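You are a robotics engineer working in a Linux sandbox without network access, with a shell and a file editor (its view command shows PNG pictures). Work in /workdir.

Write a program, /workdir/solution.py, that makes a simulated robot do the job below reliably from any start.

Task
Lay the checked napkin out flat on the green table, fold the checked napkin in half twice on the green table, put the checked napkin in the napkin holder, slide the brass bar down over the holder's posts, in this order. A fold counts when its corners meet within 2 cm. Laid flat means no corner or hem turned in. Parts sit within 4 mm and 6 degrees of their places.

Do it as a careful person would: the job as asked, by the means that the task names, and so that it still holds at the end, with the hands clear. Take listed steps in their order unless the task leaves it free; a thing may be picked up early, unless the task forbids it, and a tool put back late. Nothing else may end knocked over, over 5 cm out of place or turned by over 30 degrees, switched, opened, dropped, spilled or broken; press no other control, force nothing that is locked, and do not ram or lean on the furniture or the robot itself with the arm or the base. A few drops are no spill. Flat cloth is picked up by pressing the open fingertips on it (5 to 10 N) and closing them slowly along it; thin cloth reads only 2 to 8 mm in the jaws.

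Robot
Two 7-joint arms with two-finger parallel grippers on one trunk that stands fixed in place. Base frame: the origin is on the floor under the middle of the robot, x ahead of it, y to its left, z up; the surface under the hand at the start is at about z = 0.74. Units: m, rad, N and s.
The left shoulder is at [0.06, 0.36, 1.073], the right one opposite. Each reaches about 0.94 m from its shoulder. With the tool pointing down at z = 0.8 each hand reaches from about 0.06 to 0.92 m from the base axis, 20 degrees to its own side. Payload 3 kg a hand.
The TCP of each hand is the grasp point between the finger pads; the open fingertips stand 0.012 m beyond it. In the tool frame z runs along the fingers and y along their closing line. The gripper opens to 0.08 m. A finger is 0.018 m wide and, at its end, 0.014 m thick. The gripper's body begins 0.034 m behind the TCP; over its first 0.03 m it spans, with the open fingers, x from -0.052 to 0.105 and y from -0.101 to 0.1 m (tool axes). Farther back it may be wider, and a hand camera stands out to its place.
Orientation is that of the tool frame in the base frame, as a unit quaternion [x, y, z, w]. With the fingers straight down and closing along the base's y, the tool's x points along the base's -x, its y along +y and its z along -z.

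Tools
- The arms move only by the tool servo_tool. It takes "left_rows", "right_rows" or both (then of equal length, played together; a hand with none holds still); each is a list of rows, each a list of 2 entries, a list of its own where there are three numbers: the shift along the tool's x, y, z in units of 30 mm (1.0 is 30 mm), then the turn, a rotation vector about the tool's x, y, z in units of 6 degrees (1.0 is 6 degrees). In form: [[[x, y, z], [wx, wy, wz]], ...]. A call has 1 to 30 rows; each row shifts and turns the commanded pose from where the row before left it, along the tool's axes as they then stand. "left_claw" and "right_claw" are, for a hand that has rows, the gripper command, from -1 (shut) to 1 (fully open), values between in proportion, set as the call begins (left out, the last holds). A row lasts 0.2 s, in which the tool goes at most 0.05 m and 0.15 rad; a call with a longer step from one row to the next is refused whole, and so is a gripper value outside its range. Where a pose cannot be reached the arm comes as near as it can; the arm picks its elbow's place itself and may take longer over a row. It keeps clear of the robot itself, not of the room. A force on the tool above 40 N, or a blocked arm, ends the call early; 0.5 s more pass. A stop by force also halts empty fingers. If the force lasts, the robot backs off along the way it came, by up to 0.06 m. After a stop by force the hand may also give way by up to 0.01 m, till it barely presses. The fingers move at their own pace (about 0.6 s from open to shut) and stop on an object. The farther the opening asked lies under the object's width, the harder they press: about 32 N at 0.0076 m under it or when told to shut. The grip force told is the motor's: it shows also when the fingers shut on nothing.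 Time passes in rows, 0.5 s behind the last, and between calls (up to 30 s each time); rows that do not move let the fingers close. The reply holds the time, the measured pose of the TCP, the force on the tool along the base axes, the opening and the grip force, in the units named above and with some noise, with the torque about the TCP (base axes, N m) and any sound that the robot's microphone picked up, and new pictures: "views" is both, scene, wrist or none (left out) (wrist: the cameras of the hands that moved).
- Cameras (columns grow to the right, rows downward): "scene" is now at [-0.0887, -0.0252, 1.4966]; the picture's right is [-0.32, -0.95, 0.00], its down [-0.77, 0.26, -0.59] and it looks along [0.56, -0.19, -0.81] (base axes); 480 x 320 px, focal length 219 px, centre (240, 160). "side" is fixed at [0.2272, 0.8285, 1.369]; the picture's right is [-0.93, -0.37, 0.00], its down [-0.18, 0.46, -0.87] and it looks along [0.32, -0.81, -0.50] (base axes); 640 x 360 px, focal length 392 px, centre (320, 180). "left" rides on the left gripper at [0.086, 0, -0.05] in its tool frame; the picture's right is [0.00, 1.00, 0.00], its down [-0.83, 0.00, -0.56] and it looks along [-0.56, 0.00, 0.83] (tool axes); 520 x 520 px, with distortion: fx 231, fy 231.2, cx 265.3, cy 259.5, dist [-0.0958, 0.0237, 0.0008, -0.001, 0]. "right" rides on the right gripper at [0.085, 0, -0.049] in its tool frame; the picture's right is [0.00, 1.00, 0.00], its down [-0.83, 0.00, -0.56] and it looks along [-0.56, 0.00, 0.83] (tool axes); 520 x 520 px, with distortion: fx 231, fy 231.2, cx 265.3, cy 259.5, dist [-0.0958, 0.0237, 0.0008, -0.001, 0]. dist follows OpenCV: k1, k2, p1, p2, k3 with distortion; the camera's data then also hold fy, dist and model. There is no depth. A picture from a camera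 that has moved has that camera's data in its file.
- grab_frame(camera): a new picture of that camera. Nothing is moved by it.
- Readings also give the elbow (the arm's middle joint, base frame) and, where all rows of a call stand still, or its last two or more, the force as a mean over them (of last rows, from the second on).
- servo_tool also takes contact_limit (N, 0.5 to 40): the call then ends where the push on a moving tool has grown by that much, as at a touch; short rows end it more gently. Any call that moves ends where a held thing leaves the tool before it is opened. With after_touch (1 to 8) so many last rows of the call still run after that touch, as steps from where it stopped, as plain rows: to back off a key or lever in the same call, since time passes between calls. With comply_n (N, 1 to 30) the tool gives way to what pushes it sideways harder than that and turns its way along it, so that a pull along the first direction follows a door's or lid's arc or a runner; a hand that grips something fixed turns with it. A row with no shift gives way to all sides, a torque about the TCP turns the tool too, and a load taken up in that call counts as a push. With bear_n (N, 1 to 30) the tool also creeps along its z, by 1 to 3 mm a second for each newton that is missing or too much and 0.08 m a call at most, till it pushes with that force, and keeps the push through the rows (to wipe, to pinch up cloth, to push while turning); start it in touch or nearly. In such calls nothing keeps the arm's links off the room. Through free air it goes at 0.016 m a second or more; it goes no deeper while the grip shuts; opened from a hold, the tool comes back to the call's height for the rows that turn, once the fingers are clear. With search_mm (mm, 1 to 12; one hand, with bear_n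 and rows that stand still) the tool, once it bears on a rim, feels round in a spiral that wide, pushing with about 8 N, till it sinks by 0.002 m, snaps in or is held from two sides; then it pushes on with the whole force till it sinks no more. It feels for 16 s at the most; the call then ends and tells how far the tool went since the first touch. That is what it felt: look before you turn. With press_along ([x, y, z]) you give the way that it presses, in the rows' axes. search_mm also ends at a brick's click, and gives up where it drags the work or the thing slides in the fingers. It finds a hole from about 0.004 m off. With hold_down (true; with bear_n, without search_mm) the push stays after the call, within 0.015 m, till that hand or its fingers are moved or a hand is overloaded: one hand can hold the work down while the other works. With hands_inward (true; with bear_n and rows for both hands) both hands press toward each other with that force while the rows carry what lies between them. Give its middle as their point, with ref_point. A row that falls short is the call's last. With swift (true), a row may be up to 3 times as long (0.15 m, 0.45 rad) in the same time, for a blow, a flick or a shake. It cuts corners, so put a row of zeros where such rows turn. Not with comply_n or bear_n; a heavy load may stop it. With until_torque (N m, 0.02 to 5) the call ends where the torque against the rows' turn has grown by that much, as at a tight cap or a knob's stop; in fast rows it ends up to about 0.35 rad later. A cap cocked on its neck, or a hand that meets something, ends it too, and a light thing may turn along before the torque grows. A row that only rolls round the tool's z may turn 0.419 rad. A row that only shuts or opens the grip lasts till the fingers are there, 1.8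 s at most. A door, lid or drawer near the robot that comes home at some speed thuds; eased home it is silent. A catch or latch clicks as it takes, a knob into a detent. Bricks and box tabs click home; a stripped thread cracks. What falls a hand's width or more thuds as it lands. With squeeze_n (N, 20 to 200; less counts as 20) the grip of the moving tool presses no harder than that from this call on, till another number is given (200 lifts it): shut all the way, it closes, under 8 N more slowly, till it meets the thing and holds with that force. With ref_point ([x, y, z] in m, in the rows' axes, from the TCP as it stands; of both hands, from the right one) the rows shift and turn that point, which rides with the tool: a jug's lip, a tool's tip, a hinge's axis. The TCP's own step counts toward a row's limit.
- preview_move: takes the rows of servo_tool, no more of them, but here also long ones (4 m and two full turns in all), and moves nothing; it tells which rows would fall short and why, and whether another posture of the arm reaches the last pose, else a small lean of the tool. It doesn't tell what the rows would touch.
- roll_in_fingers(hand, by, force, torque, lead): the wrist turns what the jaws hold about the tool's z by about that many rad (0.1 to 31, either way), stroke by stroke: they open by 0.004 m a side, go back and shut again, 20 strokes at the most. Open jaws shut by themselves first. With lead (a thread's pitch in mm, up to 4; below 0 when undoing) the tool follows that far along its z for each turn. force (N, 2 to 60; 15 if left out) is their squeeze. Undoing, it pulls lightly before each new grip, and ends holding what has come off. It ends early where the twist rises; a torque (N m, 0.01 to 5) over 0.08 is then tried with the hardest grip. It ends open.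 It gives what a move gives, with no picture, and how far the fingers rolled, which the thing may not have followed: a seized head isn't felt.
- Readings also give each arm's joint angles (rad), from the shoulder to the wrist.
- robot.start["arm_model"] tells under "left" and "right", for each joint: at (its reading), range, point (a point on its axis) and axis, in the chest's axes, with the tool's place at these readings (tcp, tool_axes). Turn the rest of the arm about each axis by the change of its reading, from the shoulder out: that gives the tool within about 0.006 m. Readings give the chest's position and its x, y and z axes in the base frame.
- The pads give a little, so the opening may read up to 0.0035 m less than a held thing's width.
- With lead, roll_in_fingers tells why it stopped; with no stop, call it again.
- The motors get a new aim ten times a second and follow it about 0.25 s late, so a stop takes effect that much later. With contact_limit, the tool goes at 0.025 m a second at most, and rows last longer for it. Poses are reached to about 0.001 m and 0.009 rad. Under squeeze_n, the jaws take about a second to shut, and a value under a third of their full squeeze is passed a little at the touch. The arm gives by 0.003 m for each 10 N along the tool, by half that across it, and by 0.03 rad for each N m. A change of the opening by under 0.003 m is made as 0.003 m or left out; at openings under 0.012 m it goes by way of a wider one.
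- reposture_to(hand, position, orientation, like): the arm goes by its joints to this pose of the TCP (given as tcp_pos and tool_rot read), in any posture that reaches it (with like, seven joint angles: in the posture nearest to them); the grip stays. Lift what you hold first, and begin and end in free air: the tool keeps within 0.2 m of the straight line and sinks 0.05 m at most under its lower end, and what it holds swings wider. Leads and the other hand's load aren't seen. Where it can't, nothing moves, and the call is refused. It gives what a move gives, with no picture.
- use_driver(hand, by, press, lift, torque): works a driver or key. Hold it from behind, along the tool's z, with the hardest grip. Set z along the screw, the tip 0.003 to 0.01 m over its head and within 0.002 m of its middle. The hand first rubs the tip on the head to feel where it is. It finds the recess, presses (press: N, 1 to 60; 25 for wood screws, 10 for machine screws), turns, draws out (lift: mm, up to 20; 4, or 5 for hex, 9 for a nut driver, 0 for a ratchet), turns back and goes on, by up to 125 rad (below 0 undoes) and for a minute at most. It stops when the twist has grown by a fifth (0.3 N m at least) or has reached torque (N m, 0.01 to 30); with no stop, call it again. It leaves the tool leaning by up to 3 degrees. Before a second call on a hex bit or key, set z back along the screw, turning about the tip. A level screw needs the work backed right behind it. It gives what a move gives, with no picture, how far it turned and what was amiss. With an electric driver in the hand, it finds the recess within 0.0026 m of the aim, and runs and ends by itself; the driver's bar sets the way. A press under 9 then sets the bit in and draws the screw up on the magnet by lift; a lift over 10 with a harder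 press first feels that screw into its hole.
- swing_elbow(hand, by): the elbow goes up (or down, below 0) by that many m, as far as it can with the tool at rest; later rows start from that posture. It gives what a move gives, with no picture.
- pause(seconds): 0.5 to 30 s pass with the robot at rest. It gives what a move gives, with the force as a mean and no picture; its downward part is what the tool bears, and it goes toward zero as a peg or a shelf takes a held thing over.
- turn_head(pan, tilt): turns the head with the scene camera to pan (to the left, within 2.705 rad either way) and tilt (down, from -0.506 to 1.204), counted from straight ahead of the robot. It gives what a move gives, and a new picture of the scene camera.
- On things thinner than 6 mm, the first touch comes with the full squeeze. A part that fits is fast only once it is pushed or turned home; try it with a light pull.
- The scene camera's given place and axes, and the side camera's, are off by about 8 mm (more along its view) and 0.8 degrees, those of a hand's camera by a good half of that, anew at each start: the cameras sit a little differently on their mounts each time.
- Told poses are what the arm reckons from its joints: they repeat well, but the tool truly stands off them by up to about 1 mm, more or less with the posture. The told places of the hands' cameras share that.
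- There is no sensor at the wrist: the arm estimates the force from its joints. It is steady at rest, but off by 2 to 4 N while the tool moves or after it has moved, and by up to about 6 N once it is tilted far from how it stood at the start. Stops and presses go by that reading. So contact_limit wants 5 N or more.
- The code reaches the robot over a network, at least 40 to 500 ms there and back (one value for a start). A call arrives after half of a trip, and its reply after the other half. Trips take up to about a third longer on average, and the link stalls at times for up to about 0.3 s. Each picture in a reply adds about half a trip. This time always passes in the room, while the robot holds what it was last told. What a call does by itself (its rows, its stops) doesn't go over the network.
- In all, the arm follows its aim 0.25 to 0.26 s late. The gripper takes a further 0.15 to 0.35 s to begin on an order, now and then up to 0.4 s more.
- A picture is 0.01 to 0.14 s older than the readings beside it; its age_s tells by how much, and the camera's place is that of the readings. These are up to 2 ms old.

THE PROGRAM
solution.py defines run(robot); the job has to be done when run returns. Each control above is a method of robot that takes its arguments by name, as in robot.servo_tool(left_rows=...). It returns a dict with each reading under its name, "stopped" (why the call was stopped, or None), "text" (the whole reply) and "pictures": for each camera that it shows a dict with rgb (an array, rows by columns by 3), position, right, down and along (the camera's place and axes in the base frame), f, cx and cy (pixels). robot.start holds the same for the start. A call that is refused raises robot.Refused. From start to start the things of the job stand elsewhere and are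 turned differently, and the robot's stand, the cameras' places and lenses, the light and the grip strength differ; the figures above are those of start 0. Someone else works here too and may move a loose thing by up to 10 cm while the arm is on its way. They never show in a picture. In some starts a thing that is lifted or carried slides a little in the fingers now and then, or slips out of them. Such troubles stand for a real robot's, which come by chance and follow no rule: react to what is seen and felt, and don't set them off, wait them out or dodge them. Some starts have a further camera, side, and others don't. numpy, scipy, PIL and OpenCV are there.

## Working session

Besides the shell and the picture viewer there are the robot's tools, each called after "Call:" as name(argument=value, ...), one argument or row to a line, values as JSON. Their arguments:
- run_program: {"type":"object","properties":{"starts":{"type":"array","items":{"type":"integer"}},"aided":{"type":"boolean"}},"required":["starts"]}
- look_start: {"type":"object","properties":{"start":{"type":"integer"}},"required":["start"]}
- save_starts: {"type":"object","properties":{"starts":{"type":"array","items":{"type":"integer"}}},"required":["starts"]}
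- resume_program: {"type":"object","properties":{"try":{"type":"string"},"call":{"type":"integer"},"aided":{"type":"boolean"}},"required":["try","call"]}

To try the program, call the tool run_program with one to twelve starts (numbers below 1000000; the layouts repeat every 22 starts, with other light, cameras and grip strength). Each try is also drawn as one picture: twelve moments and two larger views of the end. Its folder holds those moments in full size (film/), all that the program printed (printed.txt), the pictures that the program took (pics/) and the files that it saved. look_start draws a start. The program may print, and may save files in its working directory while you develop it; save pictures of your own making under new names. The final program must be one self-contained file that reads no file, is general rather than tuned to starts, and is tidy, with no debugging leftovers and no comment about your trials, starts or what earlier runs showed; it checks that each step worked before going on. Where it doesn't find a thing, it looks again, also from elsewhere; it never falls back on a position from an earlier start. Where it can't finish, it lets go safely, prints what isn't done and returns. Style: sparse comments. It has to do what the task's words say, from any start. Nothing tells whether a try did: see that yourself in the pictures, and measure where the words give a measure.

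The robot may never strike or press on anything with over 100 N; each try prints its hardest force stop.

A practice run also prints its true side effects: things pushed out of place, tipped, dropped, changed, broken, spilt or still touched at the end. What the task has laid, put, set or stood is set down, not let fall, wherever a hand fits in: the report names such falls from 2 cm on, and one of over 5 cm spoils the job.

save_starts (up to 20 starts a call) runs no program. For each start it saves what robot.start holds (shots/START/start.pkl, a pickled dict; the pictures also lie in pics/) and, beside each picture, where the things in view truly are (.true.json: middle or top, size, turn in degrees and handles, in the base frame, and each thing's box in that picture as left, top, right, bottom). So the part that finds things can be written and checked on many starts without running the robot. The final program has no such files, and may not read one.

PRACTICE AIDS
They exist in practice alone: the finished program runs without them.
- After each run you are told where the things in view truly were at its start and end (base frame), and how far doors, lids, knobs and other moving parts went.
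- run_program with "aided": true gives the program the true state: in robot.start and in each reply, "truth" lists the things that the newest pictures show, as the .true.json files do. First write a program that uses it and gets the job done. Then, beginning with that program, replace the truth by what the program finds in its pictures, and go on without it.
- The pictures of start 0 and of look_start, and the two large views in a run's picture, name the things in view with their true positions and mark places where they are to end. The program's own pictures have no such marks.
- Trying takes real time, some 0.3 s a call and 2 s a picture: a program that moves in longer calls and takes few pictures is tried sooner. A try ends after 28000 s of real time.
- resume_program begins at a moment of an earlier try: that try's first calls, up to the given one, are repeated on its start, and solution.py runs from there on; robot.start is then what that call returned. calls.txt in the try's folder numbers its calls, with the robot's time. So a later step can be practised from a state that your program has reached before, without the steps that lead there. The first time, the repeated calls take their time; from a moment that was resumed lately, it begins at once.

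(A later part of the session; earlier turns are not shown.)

```bash
cd /workdir/src; cat hands.py shape.py
```

```text
def comfortable(hand, p, yaw):
    """The yaw nearest to this one that leaves the last joint some room at p."""
    middle = heading(p[:2] - SHOULDER[hand]) + WRIST_MIDDLE[hand]
    return middle + float(np.clip(wrap(yaw - middle), -138, 138))


def either_way(hand, p, closing):
    """Of the two yaws that close the jaws along this heading, the one that is easier on the wrist."""
    middle = heading(p[:2] - SHOULDER[hand]) + WRIST_MIDDLE[hand]
    return middle + wrap(closing - 90 - middle, 180)


def stance(hand, p, yaw, partner=None):
    """The rotation at p with this yaw. The wrist leans away from a partner hand, and as far as the arm's span asks."""
    wanted = 0 if partner is None else 17 * np.sign((partner[:2] - p[:2]) @ towards(yaw))
    degrees = np.array(sorted(range(-50, 51), key=abs))
    leans = np.r_[np.outer(wanted + degrees[:55], towards(yaw)), np.outer(degrees, unit(p[:2] - SHOULDER[hand]))]
    angles = np.radians(np.linalg.norm(leans, axis=1))
    fingers = np.c_[np.radians(leans) * np.sinc(angles / np.pi)[:, None], -np.cos(angles)]
    shoulder = xyz(SHOULDER[hand], SHOULDER_HEIGHT) - p
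    spans = np.hypot(np.linalg.norm(np.cross(fingers, shoulder), axis=1) - 0.088, fingers @ shoulder + 0.207)
    possible = (spans > 0.245) & (spans < 0.686)
    return tool(yaw, leans[possible.argmax() if possible.any() else -1])


def tip_at(xy, z, rot):
    """The TCP's place when the middle of the fingertips' lowest edge is at this place."""
    along, side = rot.apply(UP), rot.apply([1, 0, 0])
    return xyz(xy, z) - 0.012 * along + UP * 0.009 * abs(side[2])


SIDE = 0.33
CHECK = SIDE / 28
BITE = 0.06


class Outline:
    """The napkin's silhouette as a closed line (anticlockwise, 2 mm steps), with the run of its checks."""

    def __init__(self, view, centre, z, size=(0.7, 0.9)):
        self.view = view  #dev
        self.grid = grid = Grid(centre, size, 0.0015)
        self.mask, seen = cloth_mask(view, grid, z)
        self.area = self.mask.sum() * grid.res ** 2
        self.share = self.area / SIDE ** 2
        self.found = self.share > 0.02
        if not self.found:
            return
        seen[[0, -1]] = seen[:, [0, -1]] = False
        self.whole = not (grow(self.mask, 2) & ~seen).any()
        self.centre = grid.xy[self.mask].mean(0)
        self.rgb = view.sample(grid.at(z))[0]
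        line = max(cv2.findContours(self.mask.astype(np.uint8), cv2.RETR_EXTERNAL, cv2.CHAIN_APPROX_NONE)[0], key=len)
        line = ndimage.gaussian_filter1d(grid.world(line[:, 0]), 1.0, axis=0, mode="wrap")
        if cross(line, np.roll(line, -1, 0)).sum() < 0:
            line = line[::-1]
        line = np.vstack([line, line[:1]])
        run = np.r_[0, np.cumsum(np.linalg.norm(np.diff(line, axis=0), axis=1))]
        self.line = np.stack([np.interp(np.arange(0, run[-1], 0.002), run, c) for c in line.T], 1)
        self.depth = (ndimage.distance_transform_edt(self.mask) - ndimage.distance_transform_edt(~self.mask)) * grid.res
        self.stripes = np.sqrt(np.maximum(view.tints(self.rgb)[0] - 0.15, 0))
        xx, xy, yy = (ndimage.gaussian_filter(self.stripes, 2, order=order) for order in ((2, 0), (1, 1), (0, 2)))
        weave = (xx - yy + 2j * xy) ** 2 * (self.depth > 0.007)
        self.weave = ndimage.gaussian_filter(weave, 7) / (ndimage.gaussian_filter(np.abs(weave), 7) + 1e-12)

    def read(self, image, xy):
        col, row = np.moveaxis(self.grid.pixel(xy), -1, 0)
        return ndimage.map_coordinates(image, [np.atleast_1d(row), np.atleast_1d(col)], order=1)

    def askew(self, xy, direction):
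        """The angle between a direction and the checks at these places, in degrees."""
        return abs(wrap(np.degrees(np.angle(self.read(self.weave, xy).mean())) / 4 - heading(direction), 90))

    def tips(self):
        """The convex vertices; 'score' tells how much each looks like one of the napkin's own corners."""
        line, n = self.line, len(self.line)
        back, ahead = np.roll(line, 11, 0) - line, np.roll(line, -11, 0) - line
        angle = np.degrees(np.arctan2(cross(ahead, back), (ahead * back).sum(1))) % 360
        tips = []
        for i in np.flatnonzero((angle <= ndimage.minimum_filter1d(angle, 19, mode="wrap")) & (angle < 158)):
            arms = [line[(i + s * np.arange(3, 19)) % n] for s in (1, -1)]
            (p, a, bend_a), (q, b, bend_b) = fit_line(arms[0]), fit_line(arms[1])
            opening = np.degrees(np.arctan2(cross(a, b), a @ b)) % 360
            at = p + a * cross(q - p, b) / cross(a, b) if 40 < opening < 140 else line[i]
            blunt = norm(at - line[i])
            at = at if blunt < 0.008 else line[i]
            inward = towards(heading(a) + opening / 2)
            skew = np.hypot(self.askew(at + 0.025 * a + 0.012 * inward, a), self.askew(at + 0.025 * b + 0.012 * inward, b))
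            cost = ((opening - 90) / 20) ** 2 + (skew / 20) ** 2 + (blunt / 0.009) ** 2 + ((bend_a + bend_b) / 0.005) ** 2
            tips.append(dict(at=at, index=i, ahead=a, back=b, inward=inward, opening=opening, blunt=blunt, score=np.exp(-cost)))
        return tips

    def hems(self, tips):
        """Pairs of tips with the cloth to the left of their chord, and the log odds that one whole hem joins them."""
        line, n, cells = self.line, len(self.line), self.grid.xy[self.mask]
        tangent = (np.roll(line, -6, 0) - np.roll(line, 6, 0)) @ [1, 1j]
        tangent /= np.abs(tangent) + 1e-9
        along_checks = (self.read(self.weave, line + 0.014 * np.c_[-tangent.imag, tangent.real]) / tangent ** 4).real
        bulk = [np.sum(np.linalg.norm(cells - tip["at"], axis=1) < 0.06) * self.grid.res ** 2 / (np.pi * 0.03 ** 2) for tip in tips]
        for a, bulk_a in zip(tips, bulk):
            for b, bulk_b in zip(tips, bulk):
                arc = (a["index"] + np.arange((b["index"] - a["index"]) % n)) % n
                along = unit(b["at"] - a["at"])
                if 0.19 < norm(b["at"] - a["at"]) < 0.42 and np.mean(cross(cells - a["at"], along) > 0) < 0.35:
                    bulge = max(cross(line[arc] - a["at"], along).max(), 0)
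                    yield a, b, (1.1 + 1.7 * (a["score"] + b["score"]) - 1.45 * (bulk_a + bulk_b) - 19 * bulge
                                 - 14 * abs(0.002 * len(arc) - SIDE) + 1.8 * along_checks[arc[8:-8]].mean())

    def bite(self, target, closing):
        """The place near the target where both open fingertips stand well on the cloth."""
        shifts = np.mgrid[-0.04:0.041:0.002, -0.04:0.041:0.002].reshape(2, -1).T
        cost = np.linalg.norm(shifts, axis=1)
        for side in (-1, 1):
            cost += 1.5 * np.maximum(0.008 - self.read(self.depth, target + shifts + side * (BITE / 2 + 0.005) * towards(closing)), 0)
        return target + shifts[cost.argmin()]

    def inside(self, start, way, depth):
        """The first place that lies this deep within the outline, on a ray that begins a little before start."""
        ray = start + np.outer(np.arange(-0.04, 0.12, 0.001), way)
        return ray[np.argmax(self.read(self.depth, ray) >= depth)]

    def halfway(self, a, b):
        """The place between two hems that has equally many checks to either side, and the number of all these checks."""
        along, run = unit(b - a), np.arange(0, norm(b - a), 0.001)
        band = a + run[:, None, None] * along + np.linspace(-CHECK, CHECK, 12)[:, None] * left_of(along)
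        profile = self.read(self.stripes, band).mean(1)
        wave = (profile - ndimage.gaussian_filter1d(profile, 15)) * np.exp(-1j * np.pi * run / CHECK)
        count = np.unwrap(np.angle(ndimage.gaussian_filter1d(wave, 14, mode="constant"))) / np.pi + run / CHECK + 0.5
        return a + along * np.interp(round((count[0] + count[-1]) / 2), count, run), count[-1] - count[0]

    def corners(self, first):
        """The outline's four outermost places, anticlockwise from the one that lies most in the direction first."""
        box = np.roll(self.box(), -np.argmax(self.box() @ first), 0)
        return np.array([self.line[np.argmax(self.line @ (box[i] - box[i - 2]))] for i in range(4)])

    def sides(self):
        box = self.box()
        return sorted((box[1] - box[0], box[2] - box[1]), key=norm)

    def box(self):
        """The corners of the smallest rectangle round the outline, anticlockwise."""
        corners = cv2.boxPoints(cv2.minAreaRect((self.line * 1000).astype(np.float32))).astype(float) / 1000
        return corners if cross(corners[1] - corners[0], corners[2] - corners[1]) > 0 else corners[::-1]


def fit_line(points):
    middle = points.mean(0)
    along = np.linalg.svd(points - middle, full_matrices=False)[2][0]
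    along = along if along @ (points[-1] - points[0]) > 0 else -along
    return middle, along, np.std(cross(points - middle, along))
```

```bash
cd /workdir/src; cat cloth.py
```

```text
class Cloth(Station):
    """The ways to handle cloth. Grips give, for each hand, the fingertips' place and the rotation."""

    def __init__(self, robot):
        super().__init__(robot)
        self.missed = []

    def grip(self, hand, xy, yaw, partner=None, slide=0):
        """The grip at this place, or None if the hand can't set both fingertips down there and then slide so far."""
        rot = stance(hand, xyz(xy, self.surface(xy) + 0.012), yaw, partner)
        if xy[0] < self.front + 0.02 or abs(rot.apply([0, 1, 0])[2]) > 0.03 or norm(yaw_lean(rot)[1]) > 28:
            return None
        return (np.array(xy), rot) if self.is_clear([(tip_at(p, self.surface(xy), rot), rot) for p in (xy, xy + slide)]) else None

    def single_grip(self, xy, closing):
        yaw = either_way("right", xy, closing)
        return self.grip("right", xy, yaw) or self.grip("right", xy, comfortable("right", xy, yaw + 180))

    def double_grip(self, ends, shape=None, slide=0):
        """Grips at both ends that close across the line between them, with the cameras facing apart where they can.
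        Given the outline, they may turn and shift a little to get a hold."""
        chord, slack = heading(ends[1] - ends[0]), (0, 15, -15, 30, -30) if shape else (0,)
        if not -135 < chord < -20 or norm(ends[1] - SHOULDER["right"]) < 0.39:
            return None
        grips = {}
        for hand, end, other, yaws in zip(HANDS, ends, ends[::-1], ((chord, chord - 180), (chord + 180, chord))):
            for yaw in (comfortable(hand, end, yaw + off) for off in slack for yaw in yaws):
                if not grips.get(hand) and abs(wrap(yaw - chord, 180)) < max(slack) + 5 and self.grip(hand, end, yaw, other, slide):
                    grips[hand] = self.grip(hand, shape.bite(end, yaw + 90) if shape else end, yaw, other)
            if not grips.get(hand):
                return None
        return grips if not shape or norm(grips["left"][0] - grips["right"][0]) > 0.16 else None

    def over(self, grips, *heights):
        return {hand: [(tip_at(xy, self.surface(xy) + z, rot), rot) for z in heights] for hand, (xy, rot) in grips.items()}

    def approach(self, grips):
        return self.arcs({hand: way[0] for hand, way in self.over(grips, 0.06).items()})

    def reachable(self, grips):
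        return bool(grips) and self.fits({hand: self.approach(grips)[hand] + way for hand, way in self.over(grips, 0.004).items()})

    def touch(self, grips, opening, force):
        arrived = self.bot.move(self.approach(grips), **claws(grips, opening))
        if arrived:
            self.bot.move(self.over(grips, 0.02, 0.011), step=0.03)
            self.press(grips, force)
        return arrived

    def press(self, grips, force):
        """Sets the fingertips on the cloth with this force, and rolls each hand until both its fingers bear alike."""
        bot = self.bot
        bot.move(self.over(grips, 0.0075))
        unloaded = {hand: bot.roll(hand) for hand in grips}
        bot.move({hand: (bot.pos(hand) - (0.005 + 0.00025 * force) * UP, None) for hand in grips}, step=0.003)
        for i in range(7):
            errors = {hand: (force - bot.force(hand)[2], bot.roll(hand) - unloaded[hand]) for hand in grips}
            if all(abs(lack) < 1 + 0.1 * force and abs(roll) < 0.0012 for hand, (lack, roll) in errors.items()):
                break
            unloaded = {hand: bot.roll(hand) for hand in grips}
            bot.move({hand: (bot.pos(hand) - np.clip(0.00025 * lack, -0.004, 0.004) * UP, bot.rot(hand) * Rot.from_rotvec([-roll, 0, 0]))
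                      for hand, (lack, roll) in errors.items()}, step=0.002)
        st(bot, 'touch%d %s' % (i, np.array([1000 * bot.roll(hand) for hand in grips]).round(0)))  #dev

    def holds(self, hands, least=0.0008):
        return all(self.bot.gap(hand) > least for hand in hands)

    def pinch(self, grips, gaps=(BITE,), force=12, anchor=(0, 0), least=0.0008):
        """Gathers cloth between the fingertips, closing through these gaps, and lifts it a little.
        With an anchor, a level direction, the finger on that side stays put while the other one comes to it."""
        bot, anchor = self.bot, xyz(anchor, 0)
        if not self.touch(grips, gaps[0], force):
            self.missed += [xy for xy, _ in grips.values()]
            return False
        for wider, gap in zip(gaps, [*gaps[1:], 0]):
            shifts = np.outer((0.3, 0.7, 1, 1) if anchor.any() else [0], anchor) * (wider - max(gap, 0.004)) / 2
            if not bot.shift(grips, *shifts, **claws(grips, gap)):
                bot.move({hand: (bot.pos(hand) - 0.00025 * (force - bot.force(hand)[2]) * UP, None) for hand in grips})
            DEV['each'](bot, gap)  #dev
        for _ in range(3):
            if any(bot.gap(hand) > 0.008 for hand in grips):
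                bot.jaws(grips, 0)
        st(bot, 'shut')  #dev
        held = self.holds(grips, least)
        bot.shift(grips, held * (0.03 * UP + 0.02 * anchor), step=0.01)
        st(bot, 'lift')  #dev
        if held and self.holds(grips):
            self.missed = []
            return True
        log('MISS')  #dev
        self.missed += [xy for hand, (xy, _) in grips.items() if not self.holds([hand], least)]
        bot.move(self.over(grips, 0.006), step=0.01)
        self.let_go(grips, gaps[0])
        return False

    def let_go(self, hands, opening=0.07, away=(0, 0)):
        self.bot.jaws(hands, opening)
        self.bot.shift(hands, xyz(away, 0) * 0.015 + 0.01 * UP, xyz(away, 0) * 0.03 + 0.05 * UP, step=0.02)

    def stroke(self, grip, goal, force, turn=0, opening=0.08):
        """Presses the right fingertips on the cloth and slides it over the table, until they are at the goal."""
        bot = self.bot
        if self.touch({"right": grip}, opening, force):
            goal = bot.pos("right") + xyz(goal - grip[0], 0), level(turn) * grip[1]
            bot.move({"right": goal}, step=0.009, turn=4, **({"bear_n": force} if turn else {}))
            st(bot, 'stroked')  #dev
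            bot.shift(["right"], 0.05 * UP, step=0.025)

    def smooth(self, grips, way, force):
        """Sets the shut fingertips down and opens them: one holds the cloth, while the other strokes it this way."""
        self.press(grips, force)
        for opening in np.linspace(0.004, 0.08, 6)[1:]:
            self.bot.shift(grips, *np.outer((0.3, 0.7, 1, 1), xyz(way, 0)) * 0.0076, **claws(grips, opening))
        st(self.bot, 'smoothed')  #dev
        self.bot.shift(grips, 0.05 * UP)

    def chord(self):
        return (self.bot.tips("right") - self.bot.tips("left"))[:2]

    def abreast(self, stations):
        """Ways for both hands through stations: the left fingertips' place and height, and the heading to the right ones."""
        ways = {hand: [] for hand in HANDS}
        for left, z, across in stations:
            ends = left, left + norm(self.chord()) * towards(across)
            for hand, xy, other in zip(HANDS, ends, ends[::-1]):
                yaw = yaw_lean(self.bot.rot(hand))[0] + across - heading(self.chord())
                rot = stance(hand, xyz(xy, TABLE + z + 0.012), comfortable(hand, xy, yaw), other)
                ways[hand].append((tip_at(xy, TABLE + z, rot), rot))
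        return ways

    def carry(self, stations, step):
        return self.bot.move(self.abreast(stations), step=step)

    def lay(self, ways, step):
        """Goes down these ways; after a stop it still goes on to their ends, so that nothing is let go from high up."""
        if not self.bot.move(ways, step=step):
            self.bot.move({hand: way[-1] for hand, way in ways.items()}, step=step)
        st(self.bot, 'laid')  #dev

    def first_fitting(self, plans):
        """The first of these lists of stations that both hands can go through."""
        return next((stations for stations in plans if self.fits(self.abreast(stations))), plans[-1])


class Flattening(Cloth):
    """Opens the napkin step by step: by one tip while no hem shows, then by the ends of a hem."""

    def __init__(self, robot):
        super().__init__(robot)
        self.moves_left = 80
        self.moves_left = DEV['moves']  #dev
        self.released, self.trailing = [], np.zeros(2)

    def doubt(self, xy):
        return sum(norm(xy - other) < 0.015 for other in self.missed)

    def corners(self, shape):
        """Near left, near right, far right and far left."""
        return shape.corners(-U - W)

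    def trail(self, shape, tips):
        """Lifts the napkin by one tip and lays it down trailing, with its lowest corner on the track."""
        bot, options = self.bot, []
        middle = [dict(at=shape.centre - 0.045 * towards(a), inward=towards(a), score=-1) for a in (0, 45, 90, 135)]
        for tip in tips + middle:
            closing = heading(tip["inward"])
            grip = self.single_grip(shape.bite(tip["at"] + 0.045 * tip["inward"], closing), closing)
            if grip:
                cramped = max(0.43 - norm(grip[0] - SHOULDER["right"]), 0)
                worth = tip["score"] + 3 * norm(tip["at"] - shape.centre) - 0.5 * self.doubt(grip[0]) - 5 * cramped
                options.append((worth - 0.7 * tip.get("held", 0), grip, tip["score"]))
        if not options:
            raise Failed("the napkin lies out of reach")
        _, grip, score = max(options, key=lambda option: option[0])
        draw(shape, tips, 'trail', [grip[0]])  #dev
        if not self.pinch({"right": grip}):
            return
        way, tail = towards(-68), self.track(0.19, 0.015)
        stations = [xyz(tail + s * way, TABLE + z) for s, z in ((-0.12, 0.47), (0.01, 0.37), (0.26, 0.09), (0.35, 0.03), (0.39, 0.017))]
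        poses = [(p, stance("right", p, 25)) for p in stations]
        bot.move({"right": [(bot.pos("right") + 0.2 * UP, None), poses[0]]})
        self.lay({"right": poses[1:]}, 0.035)
        self.released, self.trailing = [(bot.pos("right")[:2], score)], np.zeros(2)
        self.let_go(["right"], away=way)
        self.napkin = tail + 0.2 * way

    def pairs(self, shape, tips, diagonals):
        """Ways to hold the napkin in two hands, the most promising first."""
        offers = []
        for a, b, odds in shape.hems(tips):
            along = unit(b["at"] - a["at"])
            odds -= (1.5 if shape.share > 0.6 else 0.5) * (left_of(along) @ self.trailing)
            offers.append((a, b, odds, [(0.024, inset) for inset in (0.04, 0.055, 0.07)]))
        for a, b in itertools.combinations(tips if diagonals else [], 2):
            if norm(b["at"] - a["at"]) > 0.32:
                offers.append((a, b, 2 * (a["score"] + b["score"]) + 10 * min(norm(b["at"] - a["at"]), 0.4) - 7.5, [(0.04, 0)]))
        pairs = []
        for a, b, odds, insets in sorted(offers, key=lambda offer: -offer[2])[:8]:
            along = unit(b["at"] - a["at"])
            for short, inset in insets[:1 if shape.share < 0.55 else 3]:
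                ends = [(tip["at"] + short * sense * along + inset * left_of(along), tip["score"]) for tip, sense in ((a, 1), (b, -1))]
                ends, scores = zip(*sorted(ends, key=lambda end: end[0] @ towards(-75)))
                grips = self.double_grip(ends, shape)
                if grips:
                    odds -= 1.5 * sum(self.doubt(xy) for xy, _ in grips.values())
                    break
            pairs.append(dict(odds=odds, ends=ends, scores=scores, grips=grips, hem=inset > 0, body=np.sign((ends[1] - ends[0]) @ along)))
        return sorted(pairs, key=lambda pair: -pair["odds"] - 1.2 * bool(pair["grips"]))

    def raise_taut(self, height, most):
        """Lifts what both hands hold and draws the right hand away until it is taut."""
        bot, left, clear = self.bot, self.bot.tips("left")[:2], self.track(0.2, 0)
        self.carry([(left + 0.3 * (clear - left), 0.4 * height, heading(self.chord())), (clear, height, ACROSS)], 0.045)
        out = xyz(unit(self.chord()), 0)
        if most > norm(self.chord()) and self.holds(HANDS):
            if not bot.shift(["right"], out * (most - norm(self.chord())), step=0.01, contact_limit=6):
                bot.shift(["right"], -0.01 * out)
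        log('   span %.3f' % norm(self.chord()))  #dev

    def spread(self, pair, opened, body):
        """Hangs the napkin between both hands and lays it down, trailing toward the far end (body 1) or the near end (-1)."""
        if not self.pinch(pair["grips"]):
            return False
        height = 0.3 if opened else 0.35
        self.raise_taut(height, 0.32 if opened else 0.41)
        way = ((0, height), (0.025, height - 0.035), (height - 0.08, 0.075), (height, 0.04), (0.41, 0.025), (0.44, 0.008))
        stations = self.first_fitting([[(self.track(scale * (0.44 - s if body > 0 else s), across), z, ACROSS) for s, z in way]
                                       for scale in (1, 0.95, 0.88, 0.8) for across in (0.024, 0.045)])
        log('   stations', stations[0][0], stations[-1][0])  #dev
        self.carry(stations[:1], 0.035)
        self.lay(self.abreast(stations[1:]), 0.025)
        self.released = [(self.bot.pos(hand)[:2], score) for hand, score in zip(HANDS, pair["scores"])]
        self.let_go(HANDS, away=-body * U)
        self.trailing = body * U
        self.napkin = stations[-1][0] + 0.14 * (W + body * U)
        return True

    def draw_out(self, shape):
        """Draws the napkin by its trailing hem, which pulls the slack out that the grips have left."""
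        corners = self.corners(shape)
        a, b = corners[2:] if self.trailing @ U > 0 else corners[:2]
        inward = left_of(unit(b - a))
        xy = shape.inside((a + b) / 2, inward, 0.016)
        grip = self.single_grip(xy, heading(b - a))
        draw(shape, [], 'drag', [xy])  #dev
        if grip:
            self.stroke(grip, xy - 0.13 * inward, 5)
            self.napkin, self.released = shape.centre - 0.1 * inward, []

    def fetch(self, shape, pair):
        """Draws the napkin over the table by one end of the pair, until both hands can reach the pair."""
        for distance, i, turn in itertools.product(np.arange(0.04, 0.3, 0.03), (0, 1), (0, -20, 20, -40, 40, -60, 60, -80, 80)):
            xy, other = pair["ends"][i], pair["ends"][1 - i]
            out, axle = heading(xy - shape.centre), xy + 1.33 * (shape.centre - xy)
            goal = xy + distance * towards(out + turn)
            swing = wrap(heading(goal - axle) - out)
            follower = goal + norm(other - xy) * towards(heading(other - xy) + swing)
            if not (-0.01 < (goal - self.near) @ W < 0.04 and 0.05 < (goal - self.near) @ U < 0.36
                    and -115 < heading(follower - goal) < -35 and self.double_grip([goal, follower])):
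                continue
            closing = heading(other - xy) + 90
            grip = self.single_grip(shape.bite(xy, closing), closing)
            if not grip or self.doubt(grip[0]):
                continue
            draw(shape, [], 'fetch%.1f' % pair['odds'], [*pair['ends'], goal])  #dev
            if self.pinch({"right": grip}):
                rot = tool(comfortable("right", goal, yaw_lean(grip[1])[0] + swing))
                self.lay(self.over({"right": (goal, rot)}, 0.015, 0.006), 0.02)
                self.released, self.trailing = [(goal, pair["scores"][i])], np.zeros(2)
                self.let_go(["right"], away=unit(goal - axle))
                self.napkin = shape.centre + goal - xy
            return True
        return False

    def is_flat(self, shape, tips):
        corners = self.corners(shape)
        sides = np.linalg.norm(corners - np.roll(corners, 1, 0), axis=1)
        diagonals = np.linalg.norm(corners[:2] - corners[2:], axis=1)
        if shape.share > 0.9: log('flat?', sides, diagonals, '%.3f' % shape.share, np.array([min(tips, key=lambda t: norm(t['at'] - c))['blunt'] for c in corners]) * 1000, np.array([shape.halfway(*(shape.inside(p + 0.03 * left_of(unit(b - a)), unit(q - p), 0) for p, q in ((a, b), (b, a))))[1] for a, b in zip(corners, np.roll(corners, -1, 0))]))  #dev
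        return sides.min() > SIDE - 0.016 and diagonals.min() > 1.414 * SIDE - 0.022 and shape.share > 0.965

    def flatten(self, usable):
        """Goes on until the napkin lies flat and usable gives something for its outline, which is then returned."""
        stale, best, slack = 0, 0, False
        while True:
            shape = self.survey()
            tips = shape.tips()
            log('SURVEY', self.moves_left, 'share %.3f' % shape.share, 'stale', stale)  #dev
            result = self.is_flat(shape, tips) and usable(shape)
            if result:
                draw(shape, tips, 'FLAT')  #dev
                return result
            if not self.moves_left or time.time() - T0 > DEV['real']: draw(shape, tips, 'end'); self.moves_left = 0  #dev
            if not self.moves_left:
                raise Failed("the napkin did not come to lie flat")
            self.moves_left -= 1
            if slack and shape.share > 0.65:
                self.draw_out(shape)
                slack = False
                continue
            for xy, score in self.released if tips else ():
                tip = min(tips, key=lambda tip: norm(tip["at"] - xy) - 0.3 * norm(tip["at"] - shape.centre))
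                tip.update(score=max(tip["score"], 0.8 * score), held=True)
            if shape.share > best + 0.08:
                stale, best = min(stale, 1), shape.share
            opened, slack = shape.share > 0.55, False
            least = (-3.5 if stale < 9 else 9) if opened else (-3, -2.5, -1.5, 0, 9)[min(stale, 4)]
            for pair in self.pairs(shape, tips, diagonals=not stale and shape.share < 0.62)[:5]:
                log('pair %.1f' % pair['odds'], pair['hem'], pair['body'], *pair['ends'], bool(pair['grips']))  #dev
                if pair["odds"] < least:
                    continue
                if self.reachable(pair["grips"]):
                    flip = -1 if shape.share > 0.8 and stale % 3 == 0 and stale else 1
                    draw(shape, tips, ('diag' if not pair['hem'] else 'flip' if flip < 0 else 'near' if pair['body'] > 0 else 'far') + '%.1f' % pair['odds'], [g[0] for g in pair['grips'].values()])  #dev
                    opened &= pair["hem"]
                    slack = self.spread(pair, opened, flip * pair["body"] if opened else -1)
                elif pair["odds"] < -1 or not self.fetch(shape, pair):
                    continue
                stale += 1
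                break
            else:
                self.trail(shape, tips)
                stale, best = 0, 0
```

```bash
cd /workdir/src; cat job.py station.py
```

```text
# How far inside the edge the outer and the inner finger stand: at the strip's end, and at the crease of the second fold.
END, CREASE = (-0.004, 0.047), (0.012, 0.08)


class Job(Flattening):
    def __init__(self, robot):
        super().__init__(robot)
        self.done = 0

    def midline_grips(self, shape):
        """Grips near both ends of the line that halves the napkin across the track."""
        corners, ends = self.corners(shape), []
        for near, far, sense in zip(corners[:2], corners[:1:-1], (-1, 1)):
            along = unit(far - near)
            inward = sense * left_of(along)
            a, b = (shape.inside(p + 0.035 * inward, way, 0) for p, way in ((near, along), (far, -along)))
            middle, count = shape.halfway(a, b)
            log('   halfway %.1f count %.2f len %.3f' % ((middle - (a + b) / 2) @ along * 1000, count, norm(b - a)))  #dev
            middle = middle if abs(count - SIDE / CHECK) < 0.8 else (a + b) / 2
            ends.append(shape.inside(middle - 0.02 * inward, inward, 0) + 0.035 * inward)
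        grips = self.double_grip(ends)
        draw(shape, [], 'mid', ends)  #dev
        return grips if self.reachable(grips) else None

    def fold_along_middle(self, grips):
        """Pinches the napkin up along its middle, so that its halves hang together, and lays them down."""
        if not self.pinch(grips, gaps=(0.045,), force=14):
            return False
        way = ((0, 0.19), (0.03, 0.155), (0.09, 0.11), (0.17, 0.06), (0.22, 0.035), (0.25, 0.022), (0.27, 0.013))
        up = grips["left"][0], 0.19, heading(self.chord())
        stations = self.first_fitting([[up] + [(self.track(top - s, 0.04), z, ACROSS) for s, z in way] for top in (0.42, 0.4, 0.38, 0.35)])
        self.carry(stations[:2], 0.03)
        self.bot.call("pause", seconds=1)
        self.lay(self.abreast(stations[2:]), 0.02)
        self.napkin = stations[-1][0] + self.chord() / 2 + 0.07 * U
        self.let_go(HANDS, 0.04)
        self.released, self.trailing = [], U
        return True

    def is_folded(self, shape, length):
        """Tells whether the outline is half a napkin wide and this long, with no layer standing out."""
        short, long = map(norm, shape.sides())
        log('folded?', '%.4f %.4f fill %.3f' % (short, long, shape.area / short / long)); gaps(self.bot, 'FOLDED', False); draw(shape, [], 'folded'); keep(self.bot, shape.view, 'folded')  #dev
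        return 0.145 < short < SIDE / 2 + 0.016 and length - 0.025 < long < length + 0.018 and shape.area > 0.85 * short * long

    def shove(self, shape, goal, axis, turn):
        """Slides the folded napkin to the goal by its middle, with the fingertips on this axis, and turns it."""
        xy = shape.box().mean(0)
        self.stroke((xy, tool(either_way("right", xy, axis + turn / 2) - turn / 2)), goal, 10, 1.06 * turn)
        self.napkin = goal

    def far_edge(self, shape, inset):
        """A place near either end of the folded napkin's far edge, and the direction into the napkin from there."""
        left, right = self.corners(shape)[:1:-1]
        along = unit(right - left)
        inward = -left_of(along)
        return [shape.inside(p, inward, 0) for p in (left + inset * along, right - 0.016 * along)], inward

    def edge_grips(self, edge, inward, span):
        """Grips whose outer and inner fingers stand so far inside this edge."""
        grips = self.double_grip([p + np.mean(span) * inward for p in edge], slide=np.ptp(span) / 2 * inward)
        return grips if self.reachable(grips) else None

    def gather_edge(self, grips, inward, span):
        """Pushes the edge against the inner fingers, so that all layers rise in one loop."""
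        return self.pinch(grips, np.arange(np.ptp(span), 0.012, -0.012), 10, inward, 0.0022)

    def strip_place(self):
        """The place for the strip's middle, as far out as both hands can reach its far end."""
        for along, across in ((0.22, 0.105), (0.21, 0.1), (0.2, 0.095), (0.185, 0.09), (0.17, 0.09)):
            if self.edge_grips([self.track(along + SIDE / 2 + 0.012, across + side) for side in (-0.06, 0.07)], -U, END):
                break
        log('   place', along)  #dev
        return self.track(along, across)

    def fold_over(self, shape, grips, edge, inward):
        """Lays the strip's far end on its near end, and smooths the hem down."""
        if not self.gather_edge(grips, inward, END):
            return False
        bot, across = self.bot, heading(self.chord())
        chord = np.mean([shape.inside(p + SIDE * inward, -inward, 0) - p for p in edge], 0)
        along, half, held = unit(chord), norm(chord) / 2, END[1]
        top, end = half - held - 0.015, 2 * half - held + 0.002
        way = ((held + 0.045, 0.05), (half - 0.02, top), (half + 0.02, top), (end - 0.035, 0.05), (end, 0.012))
        self.lay(self.abreast([(edge[0] + s * along, z, across) for s, z in way]), 0.02)
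        self.napkin = np.mean(edge, 0) + 0.75 * chord
        self.let_go(HANDS, 0.03)
        tilt = Rot.from_rotvec(xyz(-2 * left_of(along), 0), degrees=True)
        grips = {hand: (bot.tips(hand)[:2] - 0.03 * along, tilt * bot.rot(hand)) for hand in HANDS}
        bot.move(self.over(grips, 0.04), **claws(grips, 0.004))
        bot.move(self.over(grips, 0.02, 0.012), step=0.012)
        self.smooth(grips, along, 6)
        return True

    def fold_twice(self):
        """Tells whether both folds were made."""
        self.done = 0
        grips = self.flatten(self.midline_grips)
        self.done = 1
        if not self.fold_along_middle(grips):
            return False
        for _ in range(7):
            shape = self.survey()
            if not self.is_folded(shape, SIDE):
                return False
            axis = heading(shape.sides()[1])
            turn = wrap(heading(U) - axis - 45, 180) + 45
            edge, inward = self.far_edge(shape, 0.027)
            grips = abs(turn) < 15 and self.edge_grips(edge, inward, END)
            if not grips:
                self.shove(shape, self.strip_place(), axis, turn)
                self.trailing = -W
            elif self.fold_over(shape, grips, edge, inward):
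                return True
        return False

    def stow(self):
        """Takes the folded napkin by its last fold and lays it into the holder; tells whether it lies there."""
        self.find_holder()
        for _ in range(4):
            shape = self.survey()
            if not self.is_folded(shape, SIDE / 2):
                return False
            self.done = 2
            edge, inward = self.far_edge(shape, 0.022)
            grips = self.edge_grips(edge, inward, CREASE)
            if not grips:
                self.shove(shape, self.track(0.16, 0.11), heading(inward), wrap(heading(-U) - heading(inward)))
            elif self.gather_edge(grips, inward, CREASE):
                return self.bring(shape.box().mean(0), inward) and self.lies_in_holder()
        return False

    def bring(self, middle, inward):
        """Carries what both hands hold into the holder, or back on the table if a hand loses it."""
        bot, left, along = self.bot, self.bot.tips("left")[:2], unit(self.chord())
        lift = [(left + s * inward, z, heading(along)) for s, z in ((0.03, 0.08), (0.04, 0.22))]
        way = ((-0.078, 0.22), (-0.078, 0.146), (-0.073, 0.124), (-0.038, 0.111), (0.002, 0.079), (0.042, 0.047), (0.072, 0.032))
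        stations = [(self.in_holder((left - middle) @ along, y), z, self.holder[1] - 90) for y, z in way]
        held = self.carry(lift + stations[:1], 0.025) and self.holds(HANDS)
        gaps(self.bot, 'over')  #dev
        if not held:
            stations = [(self.track(s, 0.05), z, ACROSS) for s, z in ((0.12, 0.22), (0.12, 0.16), (0.2, 0.08), (0.28, 0.016))]
        self.lay(self.abreast(stations), 0.015)
        gaps(self.bot, 'laid')  #dev
        self.napkin, trailing = bot.tips("left")[:2] + self.chord() / 2, -left_of(unit(self.chord()))
        self.smooth({hand: (bot.tips(hand)[:2], bot.rot(hand)) for hand in HANDS}, trailing, 9)
        bot.shift(HANDS, 0.04 * UP)
        return held

    def lies_in_holder(self):
        self.find_holder()
        view = self.bot.view("right")
        keep(self.bot, view, 'in'); corners(self.bot); gaps(self.bot, 'STOWED', False); draw(Outline(view, self.holder[0], FLOOR + 0.006, (0.4, 0.4)), [], 'in')  #dev
        return True

    def bar_in_hand(self, view, expected):
        """The pose of the bar's top face in the tool's axes, measured near the expected one; None if it isn't there."""
        p, rot = self.bot.pos("right"), self.bot.rot("right")
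        pose = self.bot.gap("right") > 0.02 and find_held_bar(view, p + rot.apply(expected[0]), rot * expected[1])
        keep(self.bot, view, 'held'); pose and log('   INHAND', 1000 * (rot.inv().apply(pose[0] - p) - expected[0]), (expected[1].inv() * rot.inv() * pose[1]).as_rotvec(degrees=True), miss(self.bot, 'brass bar', (pose[0], heading(pose[1].apply([1, 0, 0])))), self.bot.gap('right'))  #dev
        return pose and (rot.inv().apply(pose[0] - p), rot.inv() * pose[1])

    def draw_bar_back(self, shift):
        """Slides the bar away from the holder, with the fingertips on its top."""
        bot, (top, angle) = self.bot, self.bar
        rot = tool(either_way("right", top, angle))
        bot.move(self.arcs({"right": (tip_at(top, top[2] + 0.015, rot), rot)}), **claws(["right"], 0.06))
        if not bot.shift(["right"], -0.022 * UP, step=0.005, contact_limit=6):
            bot.shift(["right"], 0 * UP, 0 * UP, shift, step=0.004, bear_n=12)
        st(bot, 'bar drawn')  #dev
        bot.shift(["right"], 0.05 * UP)

    def take_bar(self):
        """Grasps the bar so that the hand's camera sees one of its holes, and gives its pose in the hand, or None."""
        bot, (top, angle) = self.bot, self.bar
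        rot = tool(angle, -16 * towards(angle))
        p = tip_at(top[:2] - 0.028 * towards(angle), top[2] - 0.012, rot)
        bot.move(self.arcs({"right": (p + 0.025 * UP, rot)}), **claws(["right"], 0.042))
        bot.move({"right": (p, rot)}, step=0.005, contact_limit=8)
        held = None
        if norm(bot.pos("right") - p) < 0.005:
            bot.jaws(["right"], 0)
            held = rot.inv().apply(top - bot.pos("right")), rot.inv() * level(angle)
            post_in_hole = norm(top[:2] - POST * towards(angle) - self.in_holder(0, -POST)) < 0.01
            held = held if post_in_hole else self.bar_in_hand(bot.view("right"), held)
        st(bot, 'bar taken')  #dev
        return held

    def bar_to(self, held, xy, z, angle):
        """The hand's pose that puts the top face of the held bar there."""
        rot = level(angle) * held[1].inv()
        return xyz(xy, z) - rot.apply(held[0]), rot

    def thread_bar(self, taken):
        """Slides the held bar down over the posts, or else puts it back where it lay."""
        bot, above, (home, angle) = self.bot, POST_TOP + 0.024, self.bar
        stations = [(home, above + 0.025, angle), (self.holder[0], above + 0.025, self.holder[1])]
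        if self.holder_xy(home)[0] < -0.12 and abs(angle - self.holder[1]) < 25:
            low = ((-0.05, SEATED + 0.012), (-0.035, above + 0.004), (0, above + 0.004))
            stations = [(home, SEATED + 0.012, angle)] + [(self.in_holder(x, 0), z, self.holder[1]) for x, z in low]
        way = [self.bar_to(taken, *station) for station in stations]
        bot.move({"right": way}, step=0.025, turn=4)
        for x, y in ((0, 0), (0, 0), (0, 0.002), (0, -0.002), (0.002, 0), (-0.002, 0)):
            view = bot.view("right")
            held = self.bar_in_hand(view, taken)
            pos, rot, agrees = HOLDER.fit(view, self.holder[0], level(self.holder[1]), LYING)
            log('   holder %.2f' % agrees.mean(), miss(bot, 'napkin holder', (pos, heading(rot.apply([1, 0, 0])))))  #dev
            if not held or agrees.mean() < 0.3:
                break
            self.holder = pos, heading(rot.apply([1, 0, 0]))
            hover, seat = (self.bar_to(held, self.in_holder(x, y), z, self.holder[1]) for z in (above, SEATED - 0.002))
            if not bot.move({"right": hover}, step=0.005, turn=2, contact_limit=9):
                continue
            log('   hover', x, y, bar_off(bot))  #dev
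            bot.move({"right": seat}, step=0.005, contact_limit=9)
            st(bot, 'bar down')  #dev
            if bot.pos("right")[2] < seat[0][2] + 0.01 or bot.gap("right") < 0.02:
                return
            bot.move({"right": (hover[0] + 0.02 * UP, None)}, step=0.01)
        if bot.gap("right") > 0.02:
            bot.move({"right": way[::-1]}, step=0.02, turn=4)
            bot.move({"right": self.bar_to(taken, home, home[2] - 0.003, angle)}, step=0.005, contact_limit=8)

    def seat_bar(self):
        for _ in range(12):
            self.find_holder()
            self.find_bar()
            (x, y), z = self.holder_xy(self.bar[0]), self.bar[0][2]
            if abs(x) < 0.006 and abs(y) < 0.008 and z < SEATED + 0.008 and abs(self.bar[1] - self.holder[1]) < 2.5:
                return
            if z < RIM and 0.113 < abs(x) < 0.156:
                self.draw_bar_back(xyz(self.in_holder(0.165 * np.sign(x), y) - self.bar[0][:2], 0))
                continue
            held = self.take_bar()
            if held:
                self.thread_bar(held)
            self.let_go(["right"], 0.042)
        raise Failed("the bar did not go over the posts")

    def work(self):
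        self.find_layout()
        while not DEV['bar'] and not (self.fold_twice() and self.stow()):  #dev=while not (self.fold_twice() and self.stow()):
            if self.moves_left <= 0:
                raise Failed("the folds did not hold")
            self.moves_left -= 1
        self.done = 3
        self.seat_bar()
        self.done = 4

    def withdraw(self):
        """Sets down whatever the hands hold and takes them clear."""
        bot = self.bot
        for hand in HANDS:
            if 0.0008 < bot.gap(hand) < 0.03:
                bot.move({hand: (xyz(bot.pos(hand), TABLE + 0.016), None)}, step=0.005, contact_limit=8)
                self.let_go([hand], 0.05)
        bot.move({hand: (xyz(bot.pos(hand), max(bot.pos(hand)[2], TABLE + 0.2)), None) for hand in HANDS})


STEPS = ("laying the napkin flat", "folding it twice", "putting it in the holder", "sliding the bar over the posts")


def run(robot):
    job = Job(robot)
    try:
        job.work()
    except (Failed, robot.Refused) as trouble:
        print(f"Stopped: {trouble}. Not done: {', '.join(STEPS[job.done:])}.")
    job.withdraw()
    log('END', job.done, 'real %.0f' % (time.time() - T0), 't %.0f' % job.bot.s['t'])  #dev


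# The napkin is laid along a track beside the holder, where both hands reach: U runs along it and W from left to right.
ACROSS = -60.0
U, W = towards(ACROSS + 90), towards(ACROSS)
PARKED = np.array([0.42, 0.35, TABLE + 0.27])
CAMERA = np.array([0.086, 0, -0.05])


class Failed(Exception):
    pass


class Station:
    """The robot at the table: finds the things there and gets the hands about."""

    def __init__(self, robot):
        self.bot = Bot(robot)
        self.holder = self.bar = None
        self.napkin = np.array([0.55, -0.6])

    def arcs(self, goals):
        """Ways up, across and down to the goals."""
        ways = {}
        for hand, (p, rot) in goals.items():
            here, top = self.bot.pos(hand), TABLE + 0.13
            out = here[:2] - SHOULDER[hand]
            ways[hand] = [(xyz(SHOULDER[hand] + unit(out) * max(norm(out), 0.37), max(here[2], top)), None),
                          (xyz(p, max(p[2], top)), rot), (p, rot)]
        return ways

    def go(self, goals):
        """Takes empty hands to poses in free air, and untwists the arms where that is needed."""
        bot = self.bot
        bot.move(self.arcs(goals), **claws(goals, 0.08))
        for hand, (p, rot) in goals.items():
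            if norm(bot.pos(hand) - p) > 0.015:
                bot.move(self.arcs({hand: (p, rot)}))
            if norm(bot.pos(hand) - p) > 0.015 or abs(bot.s[hand + "_joint angles"][2]) > 0.7:
                log('REPOSTURE', hand, bot.pos(hand), p)  #dev
                bot.reposture(hand, p, rot)

    def look(self, xy, height, yaw=0):
        """A picture by the right hand's camera from above this place, with the left hand out of the way."""
        rot = tool(yaw, -16 * towards(yaw))
        goals = {"left": (PARKED, tool(ACROSS)), "right": (xyz(xy, TABLE + height) - rot.apply(CAMERA), rot)}
        if norm(self.bot.pos("left") - PARKED) < 0.015:
            del goals["left"]
        self.go(goals)
        return self.bot.view("right")

    def overhead(self, xy):
        """The place nearest to xy over which the right camera can stand."""
        out = xy - SHOULDER["right"]
        return SHOULDER["right"] + unit(out) * np.clip(norm(out), 0.32, 0.66)

    def locate(self, name, finder, places, height):
        """Looks from one place after the other until the thing shows, and then measures it from straight above."""
        for xy in places:
            for _ in range(3):
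                pose = finder(self.look(self.overhead(xy), height))
                if not pose:
                    break
                if norm(self.overhead(pose[0][:2]) - self.overhead(xy)) < 0.02:
                    log('FOUND', name, pose, miss(self.bot, name, pose))  #dev
                    return pose
                xy = pose[0][:2]
        raise Failed(f"the {name} was not found")

    def find_holder(self):
        places = [self.holder[0][:2]] if self.holder else []
        places += [np.array(xy) for xy in ((0.45, -0.05), (0.6, -0.1), (0.45, 0.15), (0.45, -0.3), (0.6, -0.4), (0.5, -0.65))]
        self.holder = self.locate("napkin holder", find_holder_in, places, 0.32)

    def find_bar(self):
        places = [self.bar[0][:2]] if self.bar else []
        places += [self.in_holder(x, y) for x, y in ((-0.16, 0), (0, 0), (-0.1, -0.2), (-0.1, 0.15), (0.15, 0), (0.1, -0.25))]
        self.bar = self.locate("brass bar", find_bar_in, places, 0.27)

    def find_layout(self):
        self.go({"left": (PARKED, tool(ACROSS))})
        self.find_holder()
        poses = ((0.05, 0.06, 0.34, 0), (-0.05, 0.05, 0.27, 170), (0.04, -0.07, 0.35, 90), (-0.06, -0.05, 0.28, 0))
        mount = find_mount([self.look(self.in_holder(x, y), height, yaw) for x, y, height, yaw in poses], *self.holder)
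        log('MOUNT', mount)  #dev
        if mount is not None:
            self.bot.mount["right"] = mount
        self.find_holder()
        self.find_bar()
        beside = self.in_holder(0, -0.3)
        self.front = table_front(self.look(self.overhead(beside - [0.1, 0]), 0.38), beside)
        passing = self.holder[0][:2] + 0.214 * W
        self.near = passing + U * (max(0.293, self.front + 0.028) - passing[0]) / U[0]
        log('LAYOUT', self.front, self.near)  #dev

    def in_holder(self, x, y):
        """A place by the holder's own axes: its posts stand on y."""
        pos, angle = self.holder
        return pos[:2] + x * towards(angle - 90) + y * towards(angle)

    def holder_xy(self, p):
        return level(90 - self.holder[1]).apply(xyz(p, RIM) - self.holder[0])[:2]

    def track(self, along, across):
        return self.near + along * U + across * W

    def surface(self, xy):
        return FLOOR if abs(self.holder_xy(xy)).max() < INSIDE else TABLE

    def survey(self):
        """The napkin's outline."""
        others = [self.track(0.2, 0.15), self.track(0.1, 0.45), self.holder[0][:2], self.track(0.5, 0.3), self.track(0.5, -0.1)]
        for xy in [self.napkin] + others:
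            for height in (0.38, 0.42, 0.5):
                shape = Outline(self.look(self.overhead(xy), height), self.overhead(xy), self.surface(xy) + 0.002)
                if not shape.found:
                    break
                xy = self.napkin = shape.centre
                if shape.whole or height == 0.5:
                    corners(self.bot)  #dev
                    return shape
        raise Failed("the napkin was not found")

    def is_clear(self, poses):
        """Tells whether a gripper in these poses keeps off the holder, its board and the bar."""
        spans = [((x, -0.12, RIM - 0.007), (x, 0.12, RIM - 0.007)) for x in (-0.113, -INSIDE, INSIDE, 0.113)]
        for side in (-1, 1):
            spans += [((-0.113, side * y, RIM), (0.113, side * y, RIM)) for y in (INSIDE, 0.125)]
            spans += [((0, side * POST, RIM), (0, side * POST, POST_TOP)), ((-0.19, side * 0.15, BOARD), (0.118, side * 0.15, BOARD))]
        points = [np.linspace(*(xyz(self.in_holder(x, y), z) for x, y, z in span), 20) for span in spans]
        points = np.vstack(points + [self.bar[0] + np.outer(np.linspace(-0.135, 0.135, 20), xyz(towards(self.bar[1]), 0))])
        for p, rot in poses:
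            x, y, z = rot.inv().apply(points - p).T
            body = (z < -0.029) & (((abs(x + 0.008) < 0.05) & (abs(y) < 0.106)) | ((x > 0) & (x < 0.111) & (abs(y) < 0.022)))
            if (body | ((z < 0.016) & (abs(x) < 0.016) & (abs(y) < 0.058))).any():
                return False
        return True

    def fits(self, ways):
        """Tells whether the arms can go these ways without meeting anything."""
        return all(map(self.is_clear, self.bot.paths(ways, 0.012, 8).values())) and self.bot.can(ways)


def table_front(view, xy):
    """The x of the table's near edge, followed from a place on the table toward the robot."""
    grid = Grid(xy - [0.2, 0], (0.4, 0.1), 0.002)
    rgb, seen = view.sample(grid.at(TABLE))
    red, blue, _ = view.tints(cv2.blur(rgb, (3, 3)))
    green = (seen & (abs(red) < 0.1) & (abs(blue) < 0.12)).mean(1) > 0.5
    return grid.xy[ndimage.binary_opening(green, iterations=8).argmax(), 0, 0]
```

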